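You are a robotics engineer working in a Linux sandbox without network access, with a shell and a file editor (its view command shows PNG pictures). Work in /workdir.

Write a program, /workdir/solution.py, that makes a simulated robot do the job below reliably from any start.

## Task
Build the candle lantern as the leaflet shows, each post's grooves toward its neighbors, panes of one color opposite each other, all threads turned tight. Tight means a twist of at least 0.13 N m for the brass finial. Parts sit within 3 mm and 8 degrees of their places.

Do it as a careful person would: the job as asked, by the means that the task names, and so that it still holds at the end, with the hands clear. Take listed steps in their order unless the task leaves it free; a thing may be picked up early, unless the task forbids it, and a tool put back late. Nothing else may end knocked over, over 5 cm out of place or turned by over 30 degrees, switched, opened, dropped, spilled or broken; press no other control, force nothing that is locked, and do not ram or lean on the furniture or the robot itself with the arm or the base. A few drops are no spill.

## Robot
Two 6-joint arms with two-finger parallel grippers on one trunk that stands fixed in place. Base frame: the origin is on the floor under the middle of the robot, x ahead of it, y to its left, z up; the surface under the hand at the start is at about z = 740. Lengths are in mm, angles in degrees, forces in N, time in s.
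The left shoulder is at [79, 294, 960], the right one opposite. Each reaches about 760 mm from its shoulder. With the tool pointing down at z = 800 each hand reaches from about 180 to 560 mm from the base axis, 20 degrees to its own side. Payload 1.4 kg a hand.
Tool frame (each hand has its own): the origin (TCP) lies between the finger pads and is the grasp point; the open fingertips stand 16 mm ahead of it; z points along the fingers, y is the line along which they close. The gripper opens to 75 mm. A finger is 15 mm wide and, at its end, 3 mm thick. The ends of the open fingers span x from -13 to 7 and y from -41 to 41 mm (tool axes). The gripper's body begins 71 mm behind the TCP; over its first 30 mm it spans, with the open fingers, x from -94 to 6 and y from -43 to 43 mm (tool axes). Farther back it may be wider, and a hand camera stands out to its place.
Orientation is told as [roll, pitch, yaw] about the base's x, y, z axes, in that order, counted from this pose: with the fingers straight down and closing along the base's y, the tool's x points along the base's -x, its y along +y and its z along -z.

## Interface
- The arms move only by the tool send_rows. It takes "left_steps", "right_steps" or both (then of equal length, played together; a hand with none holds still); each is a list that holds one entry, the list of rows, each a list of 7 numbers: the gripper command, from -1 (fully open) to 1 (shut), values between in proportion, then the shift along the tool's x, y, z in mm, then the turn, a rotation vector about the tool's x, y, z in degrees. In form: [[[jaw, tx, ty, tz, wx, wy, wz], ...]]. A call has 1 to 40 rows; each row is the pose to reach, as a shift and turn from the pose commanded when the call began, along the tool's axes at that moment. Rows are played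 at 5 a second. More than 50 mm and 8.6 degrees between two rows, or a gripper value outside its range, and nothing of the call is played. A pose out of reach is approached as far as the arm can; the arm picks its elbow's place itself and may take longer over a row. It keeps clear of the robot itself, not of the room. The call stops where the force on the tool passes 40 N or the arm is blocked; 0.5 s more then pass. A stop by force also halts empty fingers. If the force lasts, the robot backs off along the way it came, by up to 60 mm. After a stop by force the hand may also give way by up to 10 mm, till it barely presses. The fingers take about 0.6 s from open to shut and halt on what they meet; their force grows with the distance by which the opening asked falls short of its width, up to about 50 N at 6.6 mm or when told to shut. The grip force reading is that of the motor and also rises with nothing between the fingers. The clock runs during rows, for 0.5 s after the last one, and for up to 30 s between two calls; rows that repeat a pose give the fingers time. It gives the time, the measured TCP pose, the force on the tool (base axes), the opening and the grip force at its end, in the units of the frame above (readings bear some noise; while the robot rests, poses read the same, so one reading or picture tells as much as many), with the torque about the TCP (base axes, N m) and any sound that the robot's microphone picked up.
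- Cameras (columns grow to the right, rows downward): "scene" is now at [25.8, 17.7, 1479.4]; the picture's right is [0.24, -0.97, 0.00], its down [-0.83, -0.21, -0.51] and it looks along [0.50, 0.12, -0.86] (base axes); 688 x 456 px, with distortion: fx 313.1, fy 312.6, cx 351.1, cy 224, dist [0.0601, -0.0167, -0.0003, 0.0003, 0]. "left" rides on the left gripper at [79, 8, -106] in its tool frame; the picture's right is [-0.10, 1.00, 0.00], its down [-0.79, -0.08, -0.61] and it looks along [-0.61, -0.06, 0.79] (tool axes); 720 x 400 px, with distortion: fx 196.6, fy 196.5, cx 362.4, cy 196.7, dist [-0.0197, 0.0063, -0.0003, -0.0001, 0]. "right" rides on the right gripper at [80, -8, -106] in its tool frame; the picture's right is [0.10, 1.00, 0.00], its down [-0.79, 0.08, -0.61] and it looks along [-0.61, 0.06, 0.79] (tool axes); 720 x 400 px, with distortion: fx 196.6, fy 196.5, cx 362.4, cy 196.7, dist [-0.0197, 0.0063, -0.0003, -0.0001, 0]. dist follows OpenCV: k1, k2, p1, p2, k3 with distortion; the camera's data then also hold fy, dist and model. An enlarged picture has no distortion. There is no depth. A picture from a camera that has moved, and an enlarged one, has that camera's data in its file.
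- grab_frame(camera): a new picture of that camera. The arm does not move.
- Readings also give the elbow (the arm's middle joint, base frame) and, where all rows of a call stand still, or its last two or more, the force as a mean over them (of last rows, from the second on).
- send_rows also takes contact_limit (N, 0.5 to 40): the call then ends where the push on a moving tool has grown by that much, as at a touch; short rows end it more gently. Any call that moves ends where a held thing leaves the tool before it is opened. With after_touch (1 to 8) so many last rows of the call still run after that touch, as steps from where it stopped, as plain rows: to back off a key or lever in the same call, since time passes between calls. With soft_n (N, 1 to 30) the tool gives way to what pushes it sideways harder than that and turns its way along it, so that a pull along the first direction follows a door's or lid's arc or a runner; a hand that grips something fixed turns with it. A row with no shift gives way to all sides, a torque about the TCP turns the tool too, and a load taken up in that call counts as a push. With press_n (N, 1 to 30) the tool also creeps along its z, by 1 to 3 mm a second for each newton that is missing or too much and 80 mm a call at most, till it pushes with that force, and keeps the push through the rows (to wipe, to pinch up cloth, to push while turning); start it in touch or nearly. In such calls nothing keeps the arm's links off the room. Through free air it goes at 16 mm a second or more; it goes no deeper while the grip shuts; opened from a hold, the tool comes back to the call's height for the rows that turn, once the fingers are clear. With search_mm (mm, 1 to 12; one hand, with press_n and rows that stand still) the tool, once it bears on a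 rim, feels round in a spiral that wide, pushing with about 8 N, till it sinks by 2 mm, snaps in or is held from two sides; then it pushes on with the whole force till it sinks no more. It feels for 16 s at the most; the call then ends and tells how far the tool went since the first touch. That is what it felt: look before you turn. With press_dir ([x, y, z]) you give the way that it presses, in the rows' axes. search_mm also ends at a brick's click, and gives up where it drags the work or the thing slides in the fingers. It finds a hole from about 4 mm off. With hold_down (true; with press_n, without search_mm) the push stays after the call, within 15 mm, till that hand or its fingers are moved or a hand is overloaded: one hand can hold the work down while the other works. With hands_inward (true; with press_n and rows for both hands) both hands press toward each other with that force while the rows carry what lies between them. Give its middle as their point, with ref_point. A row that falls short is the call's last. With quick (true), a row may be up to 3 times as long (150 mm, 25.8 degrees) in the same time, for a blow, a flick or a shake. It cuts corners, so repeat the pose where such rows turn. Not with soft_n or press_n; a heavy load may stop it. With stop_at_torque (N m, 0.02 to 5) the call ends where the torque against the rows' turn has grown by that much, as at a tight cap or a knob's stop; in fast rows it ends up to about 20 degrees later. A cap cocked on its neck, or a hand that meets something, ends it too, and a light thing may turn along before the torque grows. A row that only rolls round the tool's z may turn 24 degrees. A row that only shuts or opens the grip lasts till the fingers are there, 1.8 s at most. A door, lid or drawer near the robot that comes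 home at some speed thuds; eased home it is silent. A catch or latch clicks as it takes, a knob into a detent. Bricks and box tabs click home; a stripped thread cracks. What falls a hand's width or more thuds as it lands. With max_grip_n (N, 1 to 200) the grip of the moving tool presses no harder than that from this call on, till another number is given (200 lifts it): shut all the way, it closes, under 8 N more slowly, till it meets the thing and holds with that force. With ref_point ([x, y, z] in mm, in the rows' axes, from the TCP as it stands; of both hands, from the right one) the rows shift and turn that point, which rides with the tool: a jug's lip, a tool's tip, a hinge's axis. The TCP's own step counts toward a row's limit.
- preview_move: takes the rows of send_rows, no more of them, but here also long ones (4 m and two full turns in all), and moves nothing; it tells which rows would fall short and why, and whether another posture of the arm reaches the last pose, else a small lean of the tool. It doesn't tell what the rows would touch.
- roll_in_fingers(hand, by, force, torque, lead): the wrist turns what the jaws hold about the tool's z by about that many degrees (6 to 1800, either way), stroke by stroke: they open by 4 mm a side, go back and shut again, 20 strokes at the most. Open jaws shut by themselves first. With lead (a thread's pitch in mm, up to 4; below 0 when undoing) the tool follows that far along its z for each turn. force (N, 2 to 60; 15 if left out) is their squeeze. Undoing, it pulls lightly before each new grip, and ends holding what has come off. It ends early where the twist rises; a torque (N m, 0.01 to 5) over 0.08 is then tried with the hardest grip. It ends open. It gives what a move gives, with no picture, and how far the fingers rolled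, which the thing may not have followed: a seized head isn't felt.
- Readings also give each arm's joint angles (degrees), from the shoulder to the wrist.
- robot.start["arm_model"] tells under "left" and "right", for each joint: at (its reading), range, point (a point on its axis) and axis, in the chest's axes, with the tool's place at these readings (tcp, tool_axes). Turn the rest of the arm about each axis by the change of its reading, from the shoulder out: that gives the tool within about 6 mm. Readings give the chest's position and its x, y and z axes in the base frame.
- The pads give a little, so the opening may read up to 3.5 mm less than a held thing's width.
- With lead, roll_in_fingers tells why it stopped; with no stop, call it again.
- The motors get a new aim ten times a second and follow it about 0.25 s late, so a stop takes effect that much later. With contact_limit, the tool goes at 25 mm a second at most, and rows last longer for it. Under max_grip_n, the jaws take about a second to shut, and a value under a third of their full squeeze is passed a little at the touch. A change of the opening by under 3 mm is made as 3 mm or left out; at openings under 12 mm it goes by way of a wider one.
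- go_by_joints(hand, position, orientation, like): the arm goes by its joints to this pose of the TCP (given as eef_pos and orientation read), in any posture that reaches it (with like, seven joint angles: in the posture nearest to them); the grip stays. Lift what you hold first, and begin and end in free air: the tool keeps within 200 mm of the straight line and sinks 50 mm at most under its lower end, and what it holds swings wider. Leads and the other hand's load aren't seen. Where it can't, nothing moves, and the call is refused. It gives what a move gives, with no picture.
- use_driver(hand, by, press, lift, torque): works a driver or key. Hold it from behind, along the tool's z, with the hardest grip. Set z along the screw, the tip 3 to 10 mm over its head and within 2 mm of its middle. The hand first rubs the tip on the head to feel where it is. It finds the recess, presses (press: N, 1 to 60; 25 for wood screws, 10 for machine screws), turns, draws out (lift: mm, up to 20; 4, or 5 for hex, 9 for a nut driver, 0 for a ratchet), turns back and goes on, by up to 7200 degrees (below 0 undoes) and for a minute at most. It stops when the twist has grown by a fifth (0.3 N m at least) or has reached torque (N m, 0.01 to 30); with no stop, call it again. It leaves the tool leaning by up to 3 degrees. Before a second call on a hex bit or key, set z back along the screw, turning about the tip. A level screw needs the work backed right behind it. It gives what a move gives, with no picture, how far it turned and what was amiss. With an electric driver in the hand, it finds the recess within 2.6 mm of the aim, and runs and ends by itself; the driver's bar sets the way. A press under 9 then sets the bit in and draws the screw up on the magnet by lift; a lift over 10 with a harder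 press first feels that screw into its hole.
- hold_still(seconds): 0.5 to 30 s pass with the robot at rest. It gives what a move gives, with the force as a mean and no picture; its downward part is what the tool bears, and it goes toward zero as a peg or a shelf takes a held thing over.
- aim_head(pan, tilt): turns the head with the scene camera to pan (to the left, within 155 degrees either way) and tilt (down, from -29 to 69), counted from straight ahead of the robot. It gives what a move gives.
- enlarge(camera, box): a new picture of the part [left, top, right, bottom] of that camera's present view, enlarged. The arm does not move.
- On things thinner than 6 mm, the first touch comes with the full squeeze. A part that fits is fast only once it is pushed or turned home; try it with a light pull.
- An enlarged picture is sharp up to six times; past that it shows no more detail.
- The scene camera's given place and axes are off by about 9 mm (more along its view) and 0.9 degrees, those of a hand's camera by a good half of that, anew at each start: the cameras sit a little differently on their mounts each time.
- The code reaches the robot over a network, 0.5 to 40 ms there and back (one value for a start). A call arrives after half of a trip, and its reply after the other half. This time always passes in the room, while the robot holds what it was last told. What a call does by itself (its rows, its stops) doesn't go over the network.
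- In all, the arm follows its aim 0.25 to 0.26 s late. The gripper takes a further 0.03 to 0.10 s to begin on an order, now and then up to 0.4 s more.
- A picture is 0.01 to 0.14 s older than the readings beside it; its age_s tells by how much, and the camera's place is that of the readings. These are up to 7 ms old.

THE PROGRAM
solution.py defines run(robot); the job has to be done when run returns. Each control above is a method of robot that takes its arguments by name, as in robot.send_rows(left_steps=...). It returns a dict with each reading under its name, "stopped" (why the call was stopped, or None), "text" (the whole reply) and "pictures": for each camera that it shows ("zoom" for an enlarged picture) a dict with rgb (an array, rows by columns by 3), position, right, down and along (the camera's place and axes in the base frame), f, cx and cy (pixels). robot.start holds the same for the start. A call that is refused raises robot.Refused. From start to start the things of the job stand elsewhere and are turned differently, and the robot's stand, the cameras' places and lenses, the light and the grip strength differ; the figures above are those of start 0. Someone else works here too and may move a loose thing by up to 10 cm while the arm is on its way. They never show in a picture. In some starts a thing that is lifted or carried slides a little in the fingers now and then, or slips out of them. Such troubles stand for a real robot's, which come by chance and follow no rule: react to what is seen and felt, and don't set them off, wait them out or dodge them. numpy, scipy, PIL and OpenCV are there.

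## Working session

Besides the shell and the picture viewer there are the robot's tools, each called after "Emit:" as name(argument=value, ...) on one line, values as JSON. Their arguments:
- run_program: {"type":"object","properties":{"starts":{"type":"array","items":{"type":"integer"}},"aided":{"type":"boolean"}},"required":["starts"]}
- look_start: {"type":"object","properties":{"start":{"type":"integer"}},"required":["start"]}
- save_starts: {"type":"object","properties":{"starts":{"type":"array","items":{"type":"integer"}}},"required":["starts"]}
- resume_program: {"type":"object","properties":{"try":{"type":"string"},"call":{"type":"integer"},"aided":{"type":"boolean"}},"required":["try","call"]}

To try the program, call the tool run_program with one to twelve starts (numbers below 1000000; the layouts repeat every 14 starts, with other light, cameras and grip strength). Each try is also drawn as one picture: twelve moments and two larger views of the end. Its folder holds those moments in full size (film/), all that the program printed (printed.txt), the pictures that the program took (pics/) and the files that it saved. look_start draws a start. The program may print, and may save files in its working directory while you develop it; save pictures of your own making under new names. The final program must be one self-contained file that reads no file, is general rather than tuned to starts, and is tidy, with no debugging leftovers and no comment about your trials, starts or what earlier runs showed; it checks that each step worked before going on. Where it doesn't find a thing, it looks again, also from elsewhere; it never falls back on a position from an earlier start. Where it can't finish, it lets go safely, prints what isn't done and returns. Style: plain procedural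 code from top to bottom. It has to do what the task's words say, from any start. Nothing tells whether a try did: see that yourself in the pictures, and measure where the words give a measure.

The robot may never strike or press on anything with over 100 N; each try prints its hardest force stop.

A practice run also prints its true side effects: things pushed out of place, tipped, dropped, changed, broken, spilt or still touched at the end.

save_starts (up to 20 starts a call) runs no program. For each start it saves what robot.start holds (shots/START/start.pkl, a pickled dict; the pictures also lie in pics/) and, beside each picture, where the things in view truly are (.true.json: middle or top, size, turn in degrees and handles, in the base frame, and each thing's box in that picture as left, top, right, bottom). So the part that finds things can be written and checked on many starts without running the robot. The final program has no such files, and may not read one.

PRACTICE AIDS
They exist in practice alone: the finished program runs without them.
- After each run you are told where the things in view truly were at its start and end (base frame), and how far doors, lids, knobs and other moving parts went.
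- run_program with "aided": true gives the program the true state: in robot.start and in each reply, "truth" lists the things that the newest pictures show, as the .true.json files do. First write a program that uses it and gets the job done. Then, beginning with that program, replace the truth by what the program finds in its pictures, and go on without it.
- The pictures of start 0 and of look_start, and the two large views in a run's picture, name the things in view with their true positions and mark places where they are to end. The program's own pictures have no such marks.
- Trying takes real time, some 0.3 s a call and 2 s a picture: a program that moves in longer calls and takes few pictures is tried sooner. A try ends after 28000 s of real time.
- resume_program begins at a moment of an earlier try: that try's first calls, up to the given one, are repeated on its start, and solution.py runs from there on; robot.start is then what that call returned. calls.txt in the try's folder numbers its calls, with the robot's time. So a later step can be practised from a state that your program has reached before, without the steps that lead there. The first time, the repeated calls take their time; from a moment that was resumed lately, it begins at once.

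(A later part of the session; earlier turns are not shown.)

```bash
cd /workdir/src; cat p6z_hunt.py p7_plan.py
```

```text
# ---------------------------------------------------------------- finding things again, also parts that have fallen

# By how much a part may lean when it rests on something level.
RESTING = {'cup': (0, 90, 180), 'candle': (0, 90, 180), 'frame': (0,), 'post': (0, 90, 90, 90), 'finial': (0, 90, 118),
           **dict.fromkeys(PANES, (90,))}
SIGHTS = all_round(160)
PLAIN_EDGE = .3


@lru_cache
def aspects(kind):
    """Points inside a shape and on it, and for each direction in SIGHTS its visible edges and how large it looks."""
    form, views = SHAPES[kind], []
    faces, corners = stack_faces(form.faces), np.vstack(form.solids)
    for sight in SIGHTS:
        eye = form.middle + 400 * sight
        points, ways = outline(form, eye, 1 + form.radius // 30)
        weights = unhidden(faces @ pose(eye), points - eye) * length(np.cross(ways, sight))
        picks = np.searchsorted(weights.cumsum(), weights.sum() * (np.arange(70) + .5) / 70)
        views.append((points[picks], ways[picks], weights.sum(), ConvexHull(corners @ np.linalg.svd([sight])[2][1:].T).volume))
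    points, ways, extent, area = map(np.array, zip(*views))
    inner = world.random.uniform(form.box.min(0), form.box.max(0), (1000, 3))
    inner = inner[((faces[..., :3] @ inner.T + faces[..., 3:]).max(1) < -.8).any(0)]
    return Record(points=points, ways=ways, extent=extent / extent.mean(), area=area / area.mean(), inner=inner[:50],
                  outer=np.vstack([thin(corners, 32), thin(form.skin, 50)]))


def clues(picture, colour):
    """What a picture shows that the known things do not explain: patches of a colour, and edges, coarse and fine."""
    faces, colours = solids_in(picture)
    cells = picture.size * 170 // picture.size[0]
    pixels = (np.stack(np.meshgrid(*map(np.arange, cells)), -1).reshape(-1, 2) + .5) * picture.size / cells
    seen = table_depth(picture, pixels)
    shares = piecewise(lambda part: entering(faces, part), seen, 1500)
    bare = np.where(room_on_table(apply(where(picture.camera), seen)) > 0, 'table', 'grey')
    behind = np.where(shares.min(1) < 1, colours[shares.argmin(1)], bare)

    def spread_out(values):
        return cv2.resize(values.reshape(cells[::-1]).astype(np.float32), picture.size, interpolation=cv2.INTER_NEAREST)

    paint = colour_map(picture, colour) - sum(spread_out(behind == c) * colour_map(picture, c) for c in COLOURS if c in behind)
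    paint *= 1 - cv2.dilate(spread_out((behind == 'grey') | (behind == colour)), np.ones((5, 5)))
    known = np.zeros((8, *picture.size[::-1]), np.uint8)
    for body in standing():
        points, normals = edges_in(picture, body, faces, 2)
        x, y = project(picture, points).astype(int).T
        for turn in (-1, 0, 1):
            known[(np.round(bearing(normals) / 22.5).astype(int) + turn) % 8, y, x] = 255
    edges = {}
    for blur in (10, 3):
        near = np.array([cv2.dilate(layer, np.ones((blur + 5,) * 2)) > 0 for layer in known]) | (spread_out(behind == 'grey') > 0)
        edges[blur] = np.where(near, np.minimum(edge_map(picture, blur), int(255 * PLAIN_EDGE)), edge_map(picture, blur))
    picture.maps.clear()
    return Record(picture=picture, back=inverse(where(picture.camera)), paint=paint, edges=edges,
                  depth=spread_out(seen[:, 2] * np.minimum(shares.min(1), 1)))


def evidence(clue, kind, T, blur):
    """How much a picture speaks for a part in each of these poses; what is hidden counts neither for nor against."""
    picture, look, C = clue.picture, aspects(kind), clue.back @ T
    view = ((inverse(C)[:, :3, 3] - SHAPES[kind].middle) @ SIGHTS.T).argmax(1)

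    def shows(seen):
        return inside(picture, seen, 0) & (seen[..., 2] < lookup(picture, clue.depth, seen) + 6)

    inner, seen = apply(C, look.inner), apply(C, look.points[view])
    layer = sector(picture, seen, apply(C, look.points[view] + look.ways[view]))
    edge = (lookup(picture, clue.edges[blur], seen, layer) / 255 - PLAIN_EDGE) * shows(seen)
    paint = lookup(picture, clue.paint, inner) * shows(inner)
    return paint.mean(-1) * look.area[view] + 1.5 * edge.mean(-1) * look.extent[view]


def relief():
    """For each square mm of the table, the height of what stands there."""
    heights = np.full((1400, 1000), TABLE, np.float32)
    for solid in sorted((apply(where(b), s) for b in standing() for s in b.shape.solids), key=lambda s: s[:, 2].max()):
        cv2.fillConvexPoly(heights, cv2.convexHull((solid[:, :2] + (0, 700)).astype(np.int32)), solid[:, 2].max())
    return cv2.erode(heights, np.ones((5, 5)))


def gap_under(kind, T, heights):
    """How far a part in these poses could sink; below zero it lies too deep."""
    points = apply(T, aspects(kind).outer)
    x, y = np.moveaxis(np.clip(points[..., :2] + (0, 700), 0, (999, 1399)).astype(int), -1, 0)
    return (points[..., 2] - heights[y, x]).min(-1)


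def berths(kind):
    """Where a part of this kind can sit in something: pairs of that thing and the pose in it."""
    places = [('base', SEATS[kind])] + [('holder', PEG_SEATS)] * (kind == 'post') + [('rack', SLOT_SEATS)] * (kind in PANES)
    return [(world.bodies[name], seat) for name, seats in places for seat in seats if found(world.bodies[name])]


def about_middle(kind, axes):
    return pose(SHAPES[kind].middle, axes) @ pose(-SHAPES[kind].middle)


def middle_of(kind, T):
    return apply(T, [SHAPES[kind].middle])[..., 0, :]


def random_poses(kind, places):
    """Poses of a part with its middle at these places: half of them as on something level, half of them leaning."""
    count, random = len(places), world.random
    spin = about(UP, random.choice((0, 90, 180, 270), count) * (kind == 'post'))
    axes = about(UP, random.uniform(0, 360, count)) @ about(AHEAD, random.choice(RESTING[kind], count)) @ spin
    lean = about(AHEAD, random.choice((0, 0, 25, 90), count) * random.uniform(0, 1, count))
    return pose(places, about(UP, random.uniform(0, 360, count)) @ lean @ axes) @ pose(-SHAPES[kind].middle)


def likeliest(pictures, body, places, seeds, count):
    """The poses of a lost part that explain the pictures best, and their scores: random guesses, bred for some rounds."""
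    kind, heights, found_clues = body.kind, relief(), [clues(picture, body.shape.colour) for picture in pictures]
    seeds = np.array([where(parent) @ seat @ turn for parent, seat in berths(kind) for turn in QUARTERS] + list(seeds))
    near = max(body.shape.radius / 4, 12)

    def lowered(T):
        return piecewise(lambda part: raised(part, -gap_under(kind, part, heights)), T, 2000)

    def score(T, blur):
        seated = cKDTree(middle_of(kind, seeds)).query(middle_of(kind, T))[0] < 5
        unlikely = np.minimum(np.abs(gap_under(kind, T, heights)) / (20 if len(pictures) == 1 else 80), .15 if len(pictures) > 1 else 1)
        return np.mean([evidence(clue, kind, T, blur) for clue in found_clues], 0) - unlikely * ~seated

    def fittest(T, scores, groups, each):
        """The best few of each of the best groups of like poses."""
        marks, chosen = np.hstack([middle_of(kind, T), T[:, :3, 2] * near]), []
        left = np.argsort(-scores)
        while len(left) and len(chosen) < groups:
            like = length(marks[left] - marks[left[0]]) < near
            chosen.append(left[like][:each])
            left = left[~like]
        return np.concatenate(chosen)

    T = np.concatenate([seeds, lowered(random_poses(kind, places[room_on_table(places) > -10]))])
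    for step, groups, blur in ((1, 120, 10), (.7, 60, 10), (.5, 30, 10), (.35, 20, 10), (.25, 12, 3), (.15, 10, 3), (.1, 8, 3), (.06, 8, 3)):
        T = T[fittest(T, piecewise(lambda part: score(part, blur), T, 2000), groups, 3)]
        parents = T[world.random.integers(len(T), size=3000)]
        sixes = world.random.normal(0, step, (3000, 6)) * np.repeat((7, 14), 3) * (world.random.uniform(size=(3000, 6)) < .6)
        middles = middle_of(kind, parents)
        children = pose(middles) @ from_six(sixes) @ pose(-middles) @ parents
        T = np.concatenate([T, children[:1500], lowered(children[1500:])])
    scores = piecewise(lambda part: score(part, 3), T, 2000)
    best = fittest(T, scores, count, 1)
    return Record(poses=T[best], scores=scores[best], score=lambda pose_: score(pose_[None], 3)[0])


def wick_shows(pictures, T):
    """How clearly the pictures show a wick on a candle in the pose T."""
    total = 0
    for picture in pictures:
        seen = apply(inverse(where(picture.camera)) @ T, np.arange(70., 76)[:, None] * UP)
        if inside(picture, seen, 9).all() and unhidden(blockers(picture), seen).all():
            across = np.arange(-4, 4.1, .25)[:, None, None] * unit(np.cross(seen[-1] - seen[0], seen[0]))
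            light = np.log(lookup(picture, picture.smooth, seen + across).mean((1, 2)) + 8)
            left, right = light[:-14] - light[7:-7], light[14:] - light[7:-7]
            total += np.sqrt(np.maximum(left * right, 0).max()) - .05
    return total


def settle_in(body):
    """Notes how a part that was found lies: in a seat, upright on the table, or fallen."""
    if body.kind not in ROUND and lean_of(body.local) > 90:
        body.local = body.local @ FLIPS[body.kind]
    for parent, seat in berths(body.kind):
        miss = inverse(where(parent) @ seat) @ body.local
        if lean_of(miss) < 6 and length(miss[:2, 3]) < 4 and abs(miss[2, 3]) < 8:
            attach(body, parent)
            return
    body.fallen = lean_of(body.local) > 7 or abs(body.local[2, 3] - TABLE) > 4 or body.kind in PANES
    if not body.fallen:
        body.local = upright((*middle_of(body.kind, body.local)[:2], TABLE), yaw_of(body.local))
    elif body.kind in ROUND:
        body.local = body.local @ upright(yaw=bearing(body.local[2, :2]))


FLIPS = {kind: about_middle(kind, about(unit(AHEAD + LEFT * (kind == 'post')), 180)) for kind in RESTING}


def free_hands():
    return [hand for hand, arm in world.arms.items() if arm.calibrated and not load_of(hand)]


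def inspect(body, T):
    """Looks from three sides at a place where a lost part may lie, about in the pose T. Gives whether it is there."""
    middle, body.local = middle_of(body.kind, T), T
    points = apply(T, aspects(body.kind).inner[:12])
    for hand in sorted(free_hands(), key=lambda h: length(middle - shoulder(h))):
        watch(hand, points, unit(np.array([.2, -SIDE[hand], -1])), ignore=[body])
    body.local = NOWHERE
    hands = [hand for hand in free_hands() if in_view(hand, hand_pose(hand), points).mean() > .5]
    pictures = [snap(camera, middle + all_round(14) * (body.shape.radius + 30), 0) for camera in hands + ['scene']]
    return recognise(pictures, body, T)


def recognise(pictures, body, T):
    """Fits a lost part to close pictures of the place round the pose T. Gives whether it is there."""
    places = middle_of(body.kind, T) + world.random.normal(0, 8 + body.shape.radius / 6, (25000, 3))
    guesses, fits = likeliest(pictures, body, places, [T], 4), []
    alike = QUARTERS if body.kind == 'post' else [pose(), FLIPS[body.kind]] if body.kind in ROUND else [pose()]
    for guess in guesses.poses[guesses.scores > guesses.scores[0] - .25]:
        for turn in alike:
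            body.local = guess @ turn
            result = fit(pictures, [body], {body.name: np.repeat((3, 4), 3)}, (4, 3, 2, 1.5))
            fits.append(Record(pose=body.local, share=result.overall, score=guesses.score(body.local)))
    best = max(fits, key=lambda f: f.score + f.share)
    body.local = best.pose
    if body.kind == 'candle':
        body.local = max(best.pose, best.pose @ FLIPS['candle'], key=lambda T: wick_shows(pictures, T))
    if best.score > .3 and best.share > .35:
        settle_in(body)
    else:
        body.local = NOWHERE
    return found(body)


def find_lost(picture, lost):
    """Looks for lost things all over a picture, and inspects the places where parts may lie."""
    leads = []
    for body in [b for b in lost if not found(b)]:
        if body.kind not in RESTING:
            find(picture, body)
            continue
        places = world.random.uniform(WORK_AREA.min(0), WORK_AREA.max(0), (150000, 3))
        if body.last is not None:
            places[:60000] = middle_of(body.kind, body.last) + world.random.normal(0, 80, (60000, 3))
        places[:, 2] = TABLE
        places = places[inside(picture, apply(inverse(where(picture.camera)), places), -40) & (distance_to_arms(places) < 780)]
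        guesses = likeliest([picture], body, places[:90000], [], 8)
        leads += [(score, body, T) for score, T in zip(guesses.scores, guesses.poses) if score > .3]
    tried = []
    for _, body, T in sorted(leads, key=lambda lead: -lead[0]):
        place = middle_of(body.kind, T)
        before = [p for kind, p in tried if kind == body.kind]
        if not found(body) and len(before) < 4 and all(length(place - p) > 30 for p in before):
            tried.append((body.kind, place))
            inspect(body, T)


def seek_from_above(lost):
    """Looks for things with the hand cameras, first where the scene camera cannot see."""
    points = WORK_AREA[(distance_to_arms(WORK_AREA) < 720) & (room_on_table(WORK_AREA) > 10)] + 12 * UP
    points = points[floor_points().query(points[:, :2])[0] > 12]
    hidden = ~in_sight(spot(world.bodies['scene']), points, surroundings('left', postures=[]))
    points = np.vstack([thin(points[hidden], 110), thin(points, 90)])
    weights = np.where(np.arange(len(points)) < min(hidden.sum(), 110), 1, .15)
    for body in [b for b in lost if b.last is not None]:
        weights *= 1 + 4 * (length(points[:, :2] - body.last[:2, 3]) < 130)
    for _ in range(8 if free_hands() else 0):
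        if all(map(found, lost)):
            break
        park_both()
        views = {hand: best_view(hand, points, weights) for hand in free_hands()}
        hand = max(views, key=lambda h: views[h][1] @ weights)
        joints, shown = views[hand]
        weights[shown] *= .05
        if shown.any() and try_travel(hand, joints, 35):
            settle(hand)
            find_lost(mosaic(hand, np.vstack([points[shown] + offset for offset in prism(rectangle(30, 30), -12, 60)])), lost)


def resurvey(suspect=None):
    """With both arms aside, checks that the things are where the model has them, and seeks those that are not."""
    park_both()
    rest()
    for root in [b for b in standing() if b.parent is None]:
        shown = in_sight(spot(world.bodies['scene']), thin(skin_points([root]), 60), surroundings('left', family(root)))
        if root.fallen or ((root.kind not in ROUND or shown.mean() > .5) and not confirm('scene', root)):
            lose(root)
    if suspect and suspect.kind in RESTING and any(suspect is b for b in standing()):
        lose(suspect)
    lost = [b for b in things() if b.parent is None and not found(b)]
    lost.sort(key=lambda b: b.kind in RESTING)
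    if lost:
        find_lost(overview(), lost)
    for body in lost:
        if not found(body) and body.kind in RESTING and body.last is not None:
            inspect(body, raised(body.last, -max(gap_under(body.kind, body.last, relief()), 0)))
    if not all(map(found, lost)):
        seek_from_above(lost)
    park_both()


# ---------------------------------------------------------------- planning a grip

def pinches(points, yaws, tilts, low):
    """Poses of the tool in a body's frame that pinch it at these points, with the fingertips no lower than low."""
    grasps = []
    for point in points:
        for tilt in tilts:
            slant = np.radians(abs(tilt))
            depth = np.clip(16 - (point[2] - low - 5.5 * np.sin(slant)) / np.cos(slant), 3, 14)
            grasps.append(tool(point, np.asarray(yaws, float), tilt) @ pose((0, 0, -depth)))
    return np.concatenate(grasps)


def four_ways(grasps):
    return np.concatenate([upright(yaw=yaw) @ grasps for yaw in range(0, 360, 90)])


def handling(grasps, width, opening, force, tilt):
    return Record(grasps=grasps, width=width, opening=opening, force=force, tilt=tilt)


ALL_ROUND = np.arange(0, 360, 15.)
HANDLING = {
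    'base': handling(four_ways(pinches([(ROD_PITCH, ROD_PITCH, 118)], (135, -45), range(-20, 50, 10), 0)), 4.5, 30, 200, 15),
    'rack': handling(pinches([(x, y, 21) for x in (-46, 0, 46) for y in SLOTS], (0, 180), (*range(-10, 55, 10), 55), 11), 24, 38, 200, 30),
    'cup': handling(pinches([(0, 0, 13)], ALL_ROUND, range(0, 55, 5), 6.5), 49.6, 64, 20, 20),
    'candle': handling(pinches([(0, 0, 54)], ALL_ROUND, range(0, 65, 10), 0), 40, 56, 20, 20),
    'post': handling(pinches([(0, 0, POST_HEIGHT - 13)], (0, 90, 180, 270), range(-15, 70, 5), 0), 20, 34, 35, 20),
    'frame': handling(four_ways(pinches([(x, 54, 7) for x in (-15, 0, 15)], (0, 180), range(-10, 55, 10), 2), ), 32, 48, 45, 10),
    'finial': handling(pinches([(0, 0, 7.5)], ALL_ROUND, range(0, 55, 5), 2), 21.4, 38, 20, 15),
}
for kind in PANES:
    HANDLING[kind] = handling(pinches([(x, 0, PANE_HEIGHT - 12) for x in (-18, 0, 18)], (0, 180), range(-30, 65, 5), 0), 5, 24, 35, 15)


def grips_all_round(points, yaws, tilts):
    """Poses of the tool in a body's frame that pinch it at these points, with the ends of the fingers or deeper."""
    return np.concatenate([tool(point, yaw, np.asarray(tilts, float)) @ pose((0, 0, -depth))
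                           for point in points for yaw in yaws for depth in (8, 12)])


def righting(grasps, twins, leans):
    """How a fallen part may be gripped, which turns of it look alike, and at which leans it may be set down."""
    return Record(grasps=grasps, twins=np.array(twins), leans=np.array(leans, float))


ANY_TURN = upright(yaw=ALL_ROUND)
RIGHTING = {
    'cup': righting(grips_all_round([(0, 0, 8), (0, 0, 11)], [0], range(-180, 180, 5)), ANY_TURN, (20, 40, 90)),
    'candle': righting(grips_all_round([(0, 0, z) for z in (20, 34, 52)], [0], range(-180, 180, 10)), ANY_TURN, (12, 90)),
    'finial': righting(grips_all_round([(0, 0, 6), (0, 0, 8.5)], [0], range(-180, 180, 5)), ANY_TURN, (15, 30, 90)),
    'post': righting(grips_all_round([(0, 0, z) for z in (70, 90, 110)], range(0, 360, 90), range(-100, 101, 10)), [pose(), FLIPS['post']], (90,)),
    'frame': righting(grips_all_round([(x, 54, 5) for x in (-20, 0, 20)], (0, 180), range(-60, 61, 10)), [*QUARTERS, *QUARTERS @ FLIPS['frame']], (20,)),
}
for kind in PANES:
    RIGHTING[kind] = righting(pinches([(x, 0, PANE_HEIGHT - 12) for x in (-32, -16, 0, 16, 32)], (0, 180), range(-60, 71, 10), 0),
                              [pose(), FLIPS[kind]], ())
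ENTRY = {'cup': BASE_TOP - RECESS_FLOOR, 'candle': 18 - CUP_FLOOR, 'post': ROD_TOP - POCKET_FLOOR, 'finial': 4.5,
         'frame': ROD_TOP - POCKET_FLOOR - POST_HEIGHT, **dict.fromkeys(PANES, PANE_HEIGHT)}


def targets(parent, poses, entry=0., costs=0., direct=False):
    """Poses in a parent, one of which a body is to take.

    It has to be lowered the last entry mm. Direct: it is not carried there, but lifted by entry and moved straight.
    """
    poses = np.asarray(poses)
    return Record(parent=parent, poses=poses.reshape(-1, 4, 4), entry=entry, costs=(np.zeros(poses.shape[:-2]) + costs).ravel(), direct=direct)


def in_room(parent, local):
    return local if parent is None else where(parent) @ local


def holder_of(body):
    return next((hand for hand in SIDE if load_of(hand) is body), None)


def grasp_of(hand):
    return inverse(where(load_of(hand))) @ hand_pose(hand)


def host_of(body):
    """What a body sits in, or the base if it has fallen on that."""
    base = world.bodies['base']
    on_base = body.fallen and np.abs(middle_of(body.kind, inverse(where(base)) @ where(body))[:2]).max() < 70
    return base if on_base else body.parent


def top_of(parent):
    return corners_of(family(lineage(parent)[-1]))[:, 2].max() if parent else TABLE


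def hover_height(body, T, parent):
    """How far over the grasp T the open hand is clear of a body and of what it stands in."""
    own = 20 if body.fallen else body.shape.box[:, 2].max() - HANDLING[body.kind].grasps[:, 2, 3].min()
    return np.maximum(top_of(parent) - T[..., 2, 3], own) + 30


def approach_height(body, T, grasp, parent):
    """How far over its place T a carried body, and the open hand after it, are clear of all that belongs to the parent."""
    return np.maximum(top_of(parent) - T[..., 2, 3] + 14, hover_height(body, T @ grasp, parent))


def lift_height(body):
    """How far a body has to rise until it is free."""
    own, others = skin_points([body]), skin_points(standing_but(family(body)))
    near = others[cKDTree(own[:, :2]).query(others[:, :2], distance_upper_bound=9)[0] < 9]
    return max(near[:, 2].max(initial=0) - own[:, 2].min() + 12, 36)


def withdrawn(T, distance):
    """The tool moved back from T as nearly upward as the fingers allow, which is square to the line on which they close."""
    return pose(np.asarray(distance, float)[..., None] * unit(UP - T[..., 2, 1:2] * T[..., :3, 1])) @ T


def column(T, height):
    """Poses on the tool's way from T back by this distance."""
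    return withdrawn(T[..., None, :, :], np.asarray(height, float)[..., None] * np.array([0, .1, .25, .45, .7, 1]))


def strain(hand, paths):
    """A cost for paths that come near the arm's limits, infinite beyond them."""
    least = slack(hand, joints_for(hand, paths)).min(-1)
    return np.where(least > 4, (np.maximum(24 - least, 0) / 12) ** 2, np.inf)


def over_table(mover, T):
    return (T[..., 2, :3] @ mover.corners.T).min(-1) + T[..., 2, 3] > TABLE + 1


def choose(body, goal):
    """The best hand, grasp and target for a body; None if there is no way."""
    held, how, start = holder_of(body), HANDLING[body.kind], where(body)
    ends, best = in_room(goal.parent, goal.poses), None
    twins, grasps = pose()[None], grasp_of(held)[None] if held else how.grasps
    if body.fallen and not held:
        twins, grasps = RIGHTING[body.kind].twins, RIGHTING[body.kind].grasps
    picks, lift = start @ twins[:, None] @ grasps, 0 if goal.direct else lift_height(body)
    hovers = hover_height(body, picks, None if held else host_of(body))

    def drop_paths(grasp, ends):
        if not goal.direct:
            return column(ends @ grasp, approach_height(body, ends, grasp, goal.parent))
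        ways = start @ from_six(to_six(inverse(start) @ ends)[:, None] * np.linspace(0, 1, 7)[:, None])
        return np.concatenate([column(ends @ grasp, hover_height(body, ends @ grasp, goal.parent)), raised(ways, goal.entry) @ grasp], 1)

    for hand in [held] if held else SIDE:
        mover, known = hand_bulk(hand, how.opening), {}
        before, after = surroundings(hand, [], []), surroundings(hand, family(body), [])

        def tightness(path, around):
            key = (path[[0, -1]].round(2) + 0.).tobytes()
            if key not in known:
                gap = clearance(hand, joints_for(hand, path), mover, around, 12).min()
                known[key] = (12 - gap) ** 2 / 40 if gap > 1 else np.inf
            return known[key]

        pick_costs = np.abs(180 - lean_of(picks) - how.tilt) / 40
        if not held:
            free = over_table(mover, picks)
            paths = np.concatenate([column(picks[free], hovers[free]), raised(picks[free], np.maximum(hovers[free], lift))[:, None]], 1)
            pick_costs[free] += strain(hand, paths)
            pick_costs[~free] = np.inf
        drop_costs = np.full((len(grasps), len(ends)), np.inf)
        for g in np.flatnonzero(np.isfinite(pick_costs).any(0)):
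            free = over_table(mover, ends @ grasps[g])
            if free.any():
                drop_costs[g, free] = strain(hand, drop_paths(grasps[g], ends[free])) + goal.costs[free]
        least = pick_costs + drop_costs.min(1, initial=np.inf)
        for t, g in zip(*np.unravel_index(np.argsort(least, axis=None), least.shape)):
            if least[t, g] >= (best.cost if best else np.inf) or len(known) > 1500:
                break
            pick_cost = pick_costs[t, g] + (0 if held else tightness(column(picks[t, g], hovers[t, g]), before))
            for k in np.argsort(drop_costs[g])[:60 if held else 16]:
                limit = best.cost if best else np.inf
                if pick_cost + drop_costs[g, k] >= limit:
                    break
                cost = pick_cost + drop_costs[g, k] + tightness(drop_paths(grasps[g], ends[[k]])[0], after)
                if cost < limit:
                    best = Record(hand=hand, twin=twins[t], grasp=grasps[g], target=goal.poses[k], cost=cost)
    return best
```

```bash
cd /workdir/src; cat p8_act.py p8z_turn.py
```

```text
# ---------------------------------------------------------------- taking and placing

# How far a load may have slid in the fingers: across them, toward a finger and downward, and its turns about these ways.
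SLIDE = np.array([1, .6, 3, 1, 2, 1])


def leeway(body, unsure):
    """How far a body may lie from where the model has it."""
    turn = 1e-3 if body.kind in ROUND else 1.5
    if body.fallen:
        return np.repeat((1.5, 2), 3)
    if body.parent is None:
        return on_table(3, turn)
    if body.parent.kind == 'rack':
        return np.array([1, .3, 1e-3, 1.5, .1, .2])
    return on_table(1, 2 * turn, 3, 1) if unsure else on_table(.3, turn, .3, .2)


def look(hand, subject):
    """Fits the hands, the load and a thing on the table to new pictures of all cameras that face them."""
    arm, load = world.arms[hand], load_of(hand)
    settle(hand)
    check_hold(hand)
    held, root = family(arm.body)[1:], subject and lineage(subject)[-1]
    fixed = family(root) if root else []
    points = corners_of(held + fixed)
    hands = [h for h in SIDE if h == hand or in_view(h, hand_pose(h), skin_points(held + fixed)).mean() > .08]
    pictures = [snap(h, points, 16) for h in hands] + [snap('scene', points, 6)]
    freedom = {**{h + ' hand': np.repeat((1, .25), 3) for h in hands}, **{b.name: leeway(b, b is subject) for b in fixed}}
    if load:
        T = where(load)
        put(arm.grip, upright(hand_pose(hand)[:3, 3], bearing(hand_pose(hand)[:3, 1]) - 90))
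        put(load, T)
        freedom[arm.grip.name] = SLIDE
    before = {name: world.bodies[name].local for name in freedom}
    for doubt in (1, 2.5, 4):
        if root and doubt > 1:
            search(pictures, fixed, root, leeway(root, True) * doubt, 5, 400)
        if load:
            fit(pictures, fixed, freedom, (6, 4))
            search(pictures, held, arm.grip, SLIDE * doubt * (.5, .6, .9, .6, .8, .6), 5, 400)
        result = fit(pictures, fixed + held, freedom, (6, 4, 3, 2, 1.5, 1.2))
        missing = [b for b in (load, root, subject) if b and (result.share[b.name] < .5 if result.count[b.name] >= 12 else b is not root or b is subject)]
        if not missing:
            for h in hands:
                errors = world.arms[h].errors
                errors.root = hand_pose(h) @ inverse(before[h + ' hand']) @ errors.root
            return pictures
        for name, local in before.items():
            world.bodies[name].local = local
    raise Trouble('the %s is not where it was' % missing[0].name, missing[0])


def check_hold(hand):
    """Notices a load that has left the fingers."""
    load = load_of(hand)
    if load and world.arms[hand].opening < HANDLING[load.kind].width - 4.2:
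        lose(load)
        raise Trouble('the %s slipped out of the fingers' % load.name)


def feel_way(hand, T, step, limit):
    """Moves the tool straight to T, or until something is in the way. Gives the distance that is left."""
    left = length(hand_pose(hand)[:3, 3] - T[:3, 3])
    while glide(hand, T, step, contact_limit=limit):
        check_hold(hand)
        before, left = left, length(hand_pose(hand)[:3, 3] - T[:3, 3])
        if before - left < 3 or left < 5:
            return left
    return 0.


def slide_to(hand, T, step=15.):
    stopped = glide(hand, T, step)
    check_hold(hand)
    if stopped:
        raise Trouble('the %s arm was stopped: %s' % (hand, stopped))


def reach_down(hand, body, T, hover):
    """Lowers the open fingers from this height over the grasp T to either side of a body."""
    slide_to(hand, withdrawn(T, hover - 5))
    if feel_way(hand, withdrawn(T, 5), 5, 6) > 3 or feel_way(hand, T, 1.5, 4) > 3.5:
        raise Trouble('something is in the way of the fingers at the %s' % body.name, body)


def pinch(hand, body, force):
    set_jaws(hand, 0, 1, max_grip_n=force)
    rest()
    if not -4.2 < world.arms[hand].opening - HANDLING[body.kind].width < 2.5:
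        raise Trouble('the fingers did not get the %s' % body.name, body)


def take(body, plan):
    """Grips a body. Gives the height to which it has to be lifted."""
    hand, how, body.local = plan.hand, HANDLING[body.kind], body.local @ plan.twin
    hover = hover_height(body, where(body) @ plan.grasp, host_of(body))
    park(OTHER[hand])
    set_jaws(hand, how.opening)
    travel(hand, joints_for(hand, withdrawn(where(body) @ plan.grasp, hover)))
    pictures = look(hand, body)
    if body.kind == 'post' and not body.fallen and face_grooves(pictures, body):
        raise Trouble('the %s faces another way' % body.name)
    reach_down(hand, body, where(body) @ plan.grasp, hover)
    pinch(hand, body, how.force)
    attach(body, world.arms[hand].grip)
    return max(lift_height(body), hover)


def release(hand, parent):
    body = load_of(hand)
    set_jaws(hand, HANDLING[body.kind].opening, 2)
    attach(body, parent)
    body.fallen = body.fallen and parent is None
    if parent is None and not body.fallen:
        body.local = upright((*spot(body)[:2], TABLE), yaw_of(where(body)))


def miss_of(body, parent, target):
    """How far a body lies from its target: shift and turn in the target's frame."""
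    miss = inverse(in_room(parent, target)) @ where(body)
    return to_six(miss @ upright(yaw=-yaw_of(miss)) if body.kind in ROUND else miss)


def over(hand, goal, target, height):
    """The pose of the hand in which its load is this high over its target."""
    return raised(in_room(goal.parent, target), height) @ grasp_of(hand)


def line_up(hand, goal, target):
    """Brings the load to just above its place, until the pictures show it in line."""
    body = load_of(hand)
    for _ in range(4):
        slide_to(hand, over(hand, goal, target, max(miss_of(body, goal.parent, target)[2] - 1, goal.entry + 5)), 5)
        feel_way(hand, over(hand, goal, target, goal.entry + 5), 4, 4)
        look(hand, goal.parent)
        if length(miss_of(body, goal.parent, target)[:2]) < 1:
            break


def lead_in(hand, goal, target, hover):
    """With the other hand watching, lines the load up with its place and feels it in."""
    body, path = load_of(hand), over(hand, goal, target, np.linspace(0, hover, 4))
    mouth = apply(raised(in_room(goal.parent, target), goal.entry - 20), prism(body.shape.box[:4, :2] * .5, 0, 50))
    watch(OTHER[hand], mouth, path[0, :3, 1], joints_for(hand, path))
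    look(hand, goal.parent)
    if hover > goal.entry + 40:
        slide_to(hand, over(hand, goal, target, hover - 4), 5)
        feel_way(hand, over(hand, goal, target, goal.entry + 14), 8, 6)
        look(hand, goal.parent)
    for attempt in range(8):
        line_up(hand, goal, target)
        aside = pose(np.append(world.random.normal(0, .25 * min(attempt, 4), 2), 0))
        feel_way(hand, aside @ over(hand, goal, target, goal.entry + 2.5), 3, 3)
        feel_way(hand, aside @ over(hand, goal, target, max(goal.entry - 8, -1)), 1.5, 3)
        look(hand, goal.parent)
        miss = miss_of(body, goal.parent, target)
        if miss[2] < goal.entry - 2.2 and length(miss[:2]) < 3:
            return
        slide_to(hand, raised(aim_of(hand), 6), 5)
    raise Trouble('the %s does not go in' % body.name)


def seat(hand, goal, target):
    """Lowers the load until it stands. Where it sticks on the way, it is eased and set straight."""
    body = load_of(hand)
    for _ in range(4):
        height = miss_of(body, goal.parent, target)[2]
        if height < 12 or feel_way(hand, over(hand, goal, target, 10), 5, 8) < 5 or goal.parent is None:
            feel_way(hand, over(hand, goal, target, -2.5), 1.5, 4)
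            return
        slide_to(hand, raised(aim_of(hand), 3), 3)
        look(hand, goal.parent)
        slide_to(hand, over(hand, goal, target, miss_of(body, goal.parent, target)[2]), 3)
    raise Trouble('the %s sticks' % body.name)


def shift_directly(hand, goal, target):
    """Lifts the load a little, if at all, and moves it straight to its place."""
    start, grasp = where(load_of(hand)), grasp_of(hand)
    end = in_room(goal.parent, target)
    way = np.concatenate([between(start, raised(start, goal.entry), 3), raised(between(start, end, 8, 5), goal.entry)])
    stopped = play(hand, joints_for(hand, way @ grasp))
    check_hold(hand)
    if stopped:
        raise Trouble('the %s arm was stopped: %s' % (hand, stopped))
    if goal.entry:
        look(hand, goal.parent)
        seat(hand, goal, target)


def carry(body, goal, plan):
    """Takes a body, unless it is in a hand already, brings it to its target and looks at the result."""
    hand, target, arm, height = plan.hand, plan.target, world.arms[plan.hand], 0
    arm.goal = goal
    if not holder_of(body):
        arm.tries, height = 0, take(body, plan)
    if goal.direct:
        shift_directly(hand, goal, target)
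    else:
        slide_to(hand, raised(aim_of(hand), height), 6)
        hover = approach_height(body, in_room(goal.parent, target), grasp_of(hand), goal.parent)
        travel(hand, joints_for(hand, over(hand, goal, target, hover)))
        if goal.entry:
            lead_in(hand, goal, target, hover)
        seat(hand, goal, target)
    release(hand, goal.parent)
    slide_to(hand, withdrawn(aim_of(hand), hover_height(body, hand_pose(hand), goal.parent)), 10)
    if not body.fallen:
        look(hand, body)
        return
    lose(body)
    if not inspect(body, body.last):
        raise Trouble('the %s is not where it was set down' % body.name)


def way_out(hand):
    """Joint angles that lift the hand straight up until it and its load are free, and whether the arm reaches so far."""
    load, heights = load_of(hand), np.arange(1, 220, 6.)
    least = max(lift_height(load) if load else 0, TABLE + 150 - hand_pose(hand)[2, 3])
    joints = joints_for(hand, raised(hand_pose(hand), heights))
    joints = joints[:np.append(slack(hand, joints) < -4, True).argmax()]
    if len(joints) == 0:
        return joints, True
    gaps = clearance(hand, joints, loaded_bulk(hand), surroundings(hand), 14)
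    merits = np.minimum(gaps, 14) + np.minimum(heights[:len(joints)], least) / 10
    return joints[:merits.argmax() + 1], gaps[merits.argmax()] > 3


def back_out(hand):
    """Frees the hand. A load that it cannot lift clear is left where it is; that one is given back."""
    arm, load = world.arms[hand], load_of(hand)
    joints, free = way_out(hand)
    left = load if load and (arm.goal.direct or not free) else None
    if left:
        release(hand, arm.goal.parent)
        joints, _ = way_out(hand)
    elif not load and arm.jaw > .99:
        set_jaws(hand, min(arm.opening + 16, 75), 2)
    if len(joints) > 1:
        play(hand, joints, contact_limit=15)
    return left


def regroup(suspect):
    """After trouble: frees and lifts the hands and looks over the table again."""
    for hand in SIDE:
        try:
            check_hold(hand)
        except Trouble as trouble:
            print(trouble)
        suspect = back_out(hand) or suspect
    resurvey(suspect)


# ---------------------------------------------------------------- screwing a finial down

TIGHT, STROKE_STEP = .2, 7.5


def plan_strokes(finial):
    """The hand, the grasp and the angle for the longest strokes round a finial on its rod."""
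    yaws, options = np.arange(360, -360, -STROKE_STEP), []
    for hand in SIDE:
        mover, around = hand_bulk(hand, HANDLING['finial'].opening), surroundings(hand, [finial], [])
        for tilt in (0, 10, 20, 30):
            grasps = pinches([(0, 0, 7)], yaws, [tilt], 2.5)
            T = pose(spot(finial)) @ grasps
            free = (slack(hand, joints_for(hand, T)) > 7) & (slack(hand, joints_for(hand, raised(T, 50))) > 3)
            free[free] = clearance(hand, joints_for(hand, T[free]), mover, around, 10) > 1
            run = max(np.split(np.arange(len(yaws)), np.flatnonzero(~free)), key=len)[1:30]
            if len(run) > 8:
                options.append(Record(hand=hand, grasps=grasps[run], angle=(len(run) - 1) * STROKE_STEP, merit=len(run) - tilt / 10))
    if not options:
        raise Trouble('there is no room to turn the %s' % finial.name, finial)
    return max(options, key=lambda option: option.merit)


def turn_about(hand, centre, angle, step, **options):
    """Turns the hand about the upright line through centre, clockwise from above."""
    count = max(int(np.ceil(abs(angle) / step)), 1)
    turns = pose(centre) @ upright(yaw=-angle * np.arange(1, count + 1) / count) @ pose(-centre)
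    stopped = play(hand, joints_for(hand, turns @ aim_of(hand)), **options)
    if stopped and 'torque' not in stopped:
        raise Trouble('the %s arm was stopped: %s' % (hand, stopped))
    return stopped


def felt_twist(hand, count):
    """The mean of the last and some more readings of the torque about the vertical."""
    readings = [world.reply[hand + '_ft_torque'][2]]
    for _ in range(count - 1):
        rest()
        readings.append(world.reply[hand + '_ft_torque'][2])
    return np.mean(readings)


def snug_up(hand, centre, angle):
    """Turns on in small steps until the twist is well over what is asked. Gives the highest twist that was felt."""
    most = 0.
    for _ in range(int(angle / 4)):
        turn_about(hand, centre, 4, 2)
        most = max(most, felt_twist(hand, 2))
        if most > TIGHT + .05:
            break
    return most


def screw_down(finial):
    """Turns a finial stroke by stroke until it is tight. The grip is so light that it slips before the thread suffers."""
    plan, how = plan_strokes(finial), HANDLING['finial']
    hand, force = plan.hand, 30.

    def start():
        return pose(spot(finial)) @ plan.grasps[0]

    def turned():
        return (30 - yaw_of(aim_of(hand) @ inverse(start()))) % 360 - 30

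    park(OTHER[hand])
    set_jaws(hand, how.opening)
    travel(hand, joints_for(hand, raised(start(), 50)))
    watch(OTHER[hand], corners_of([finial]), start()[:3, 1], joints_for(hand, pose(spot(finial)) @ plan.grasps[::3]))
    look(hand, finial)
    reach_down(hand, finial, start(), 50)
    for stroke in range(int(4300 / plan.angle)):
        look(hand, finial)
        slide_to(hand, start())
        pinch(hand, finial, force)
        twist, overdue = 0, stroke * plan.angle > 2900
        if overdue or turn_about(hand, spot(finial), plan.angle, STROKE_STEP, stop_at_torque=.14):
            twist = snug_up(hand, spot(finial), min(plan.angle - turned(), 64))
        set_jaws(hand, how.opening)
        if twist > .1:
            finial.tight = twist - max(felt_twist(hand, 5), 0) > TIGHT
            force = min(force * 1.12, 44)
        if finial.tight:
            break
        turn_about(hand, spot(finial), -turned(), 3 * STROKE_STEP, quick=True)
    slide_to(hand, raised(aim_of(hand), 50), 10)
    look(hand, finial)
    if not finial.tight:
        raise Trouble('the %s does not become tight' % finial.name, finial)
```

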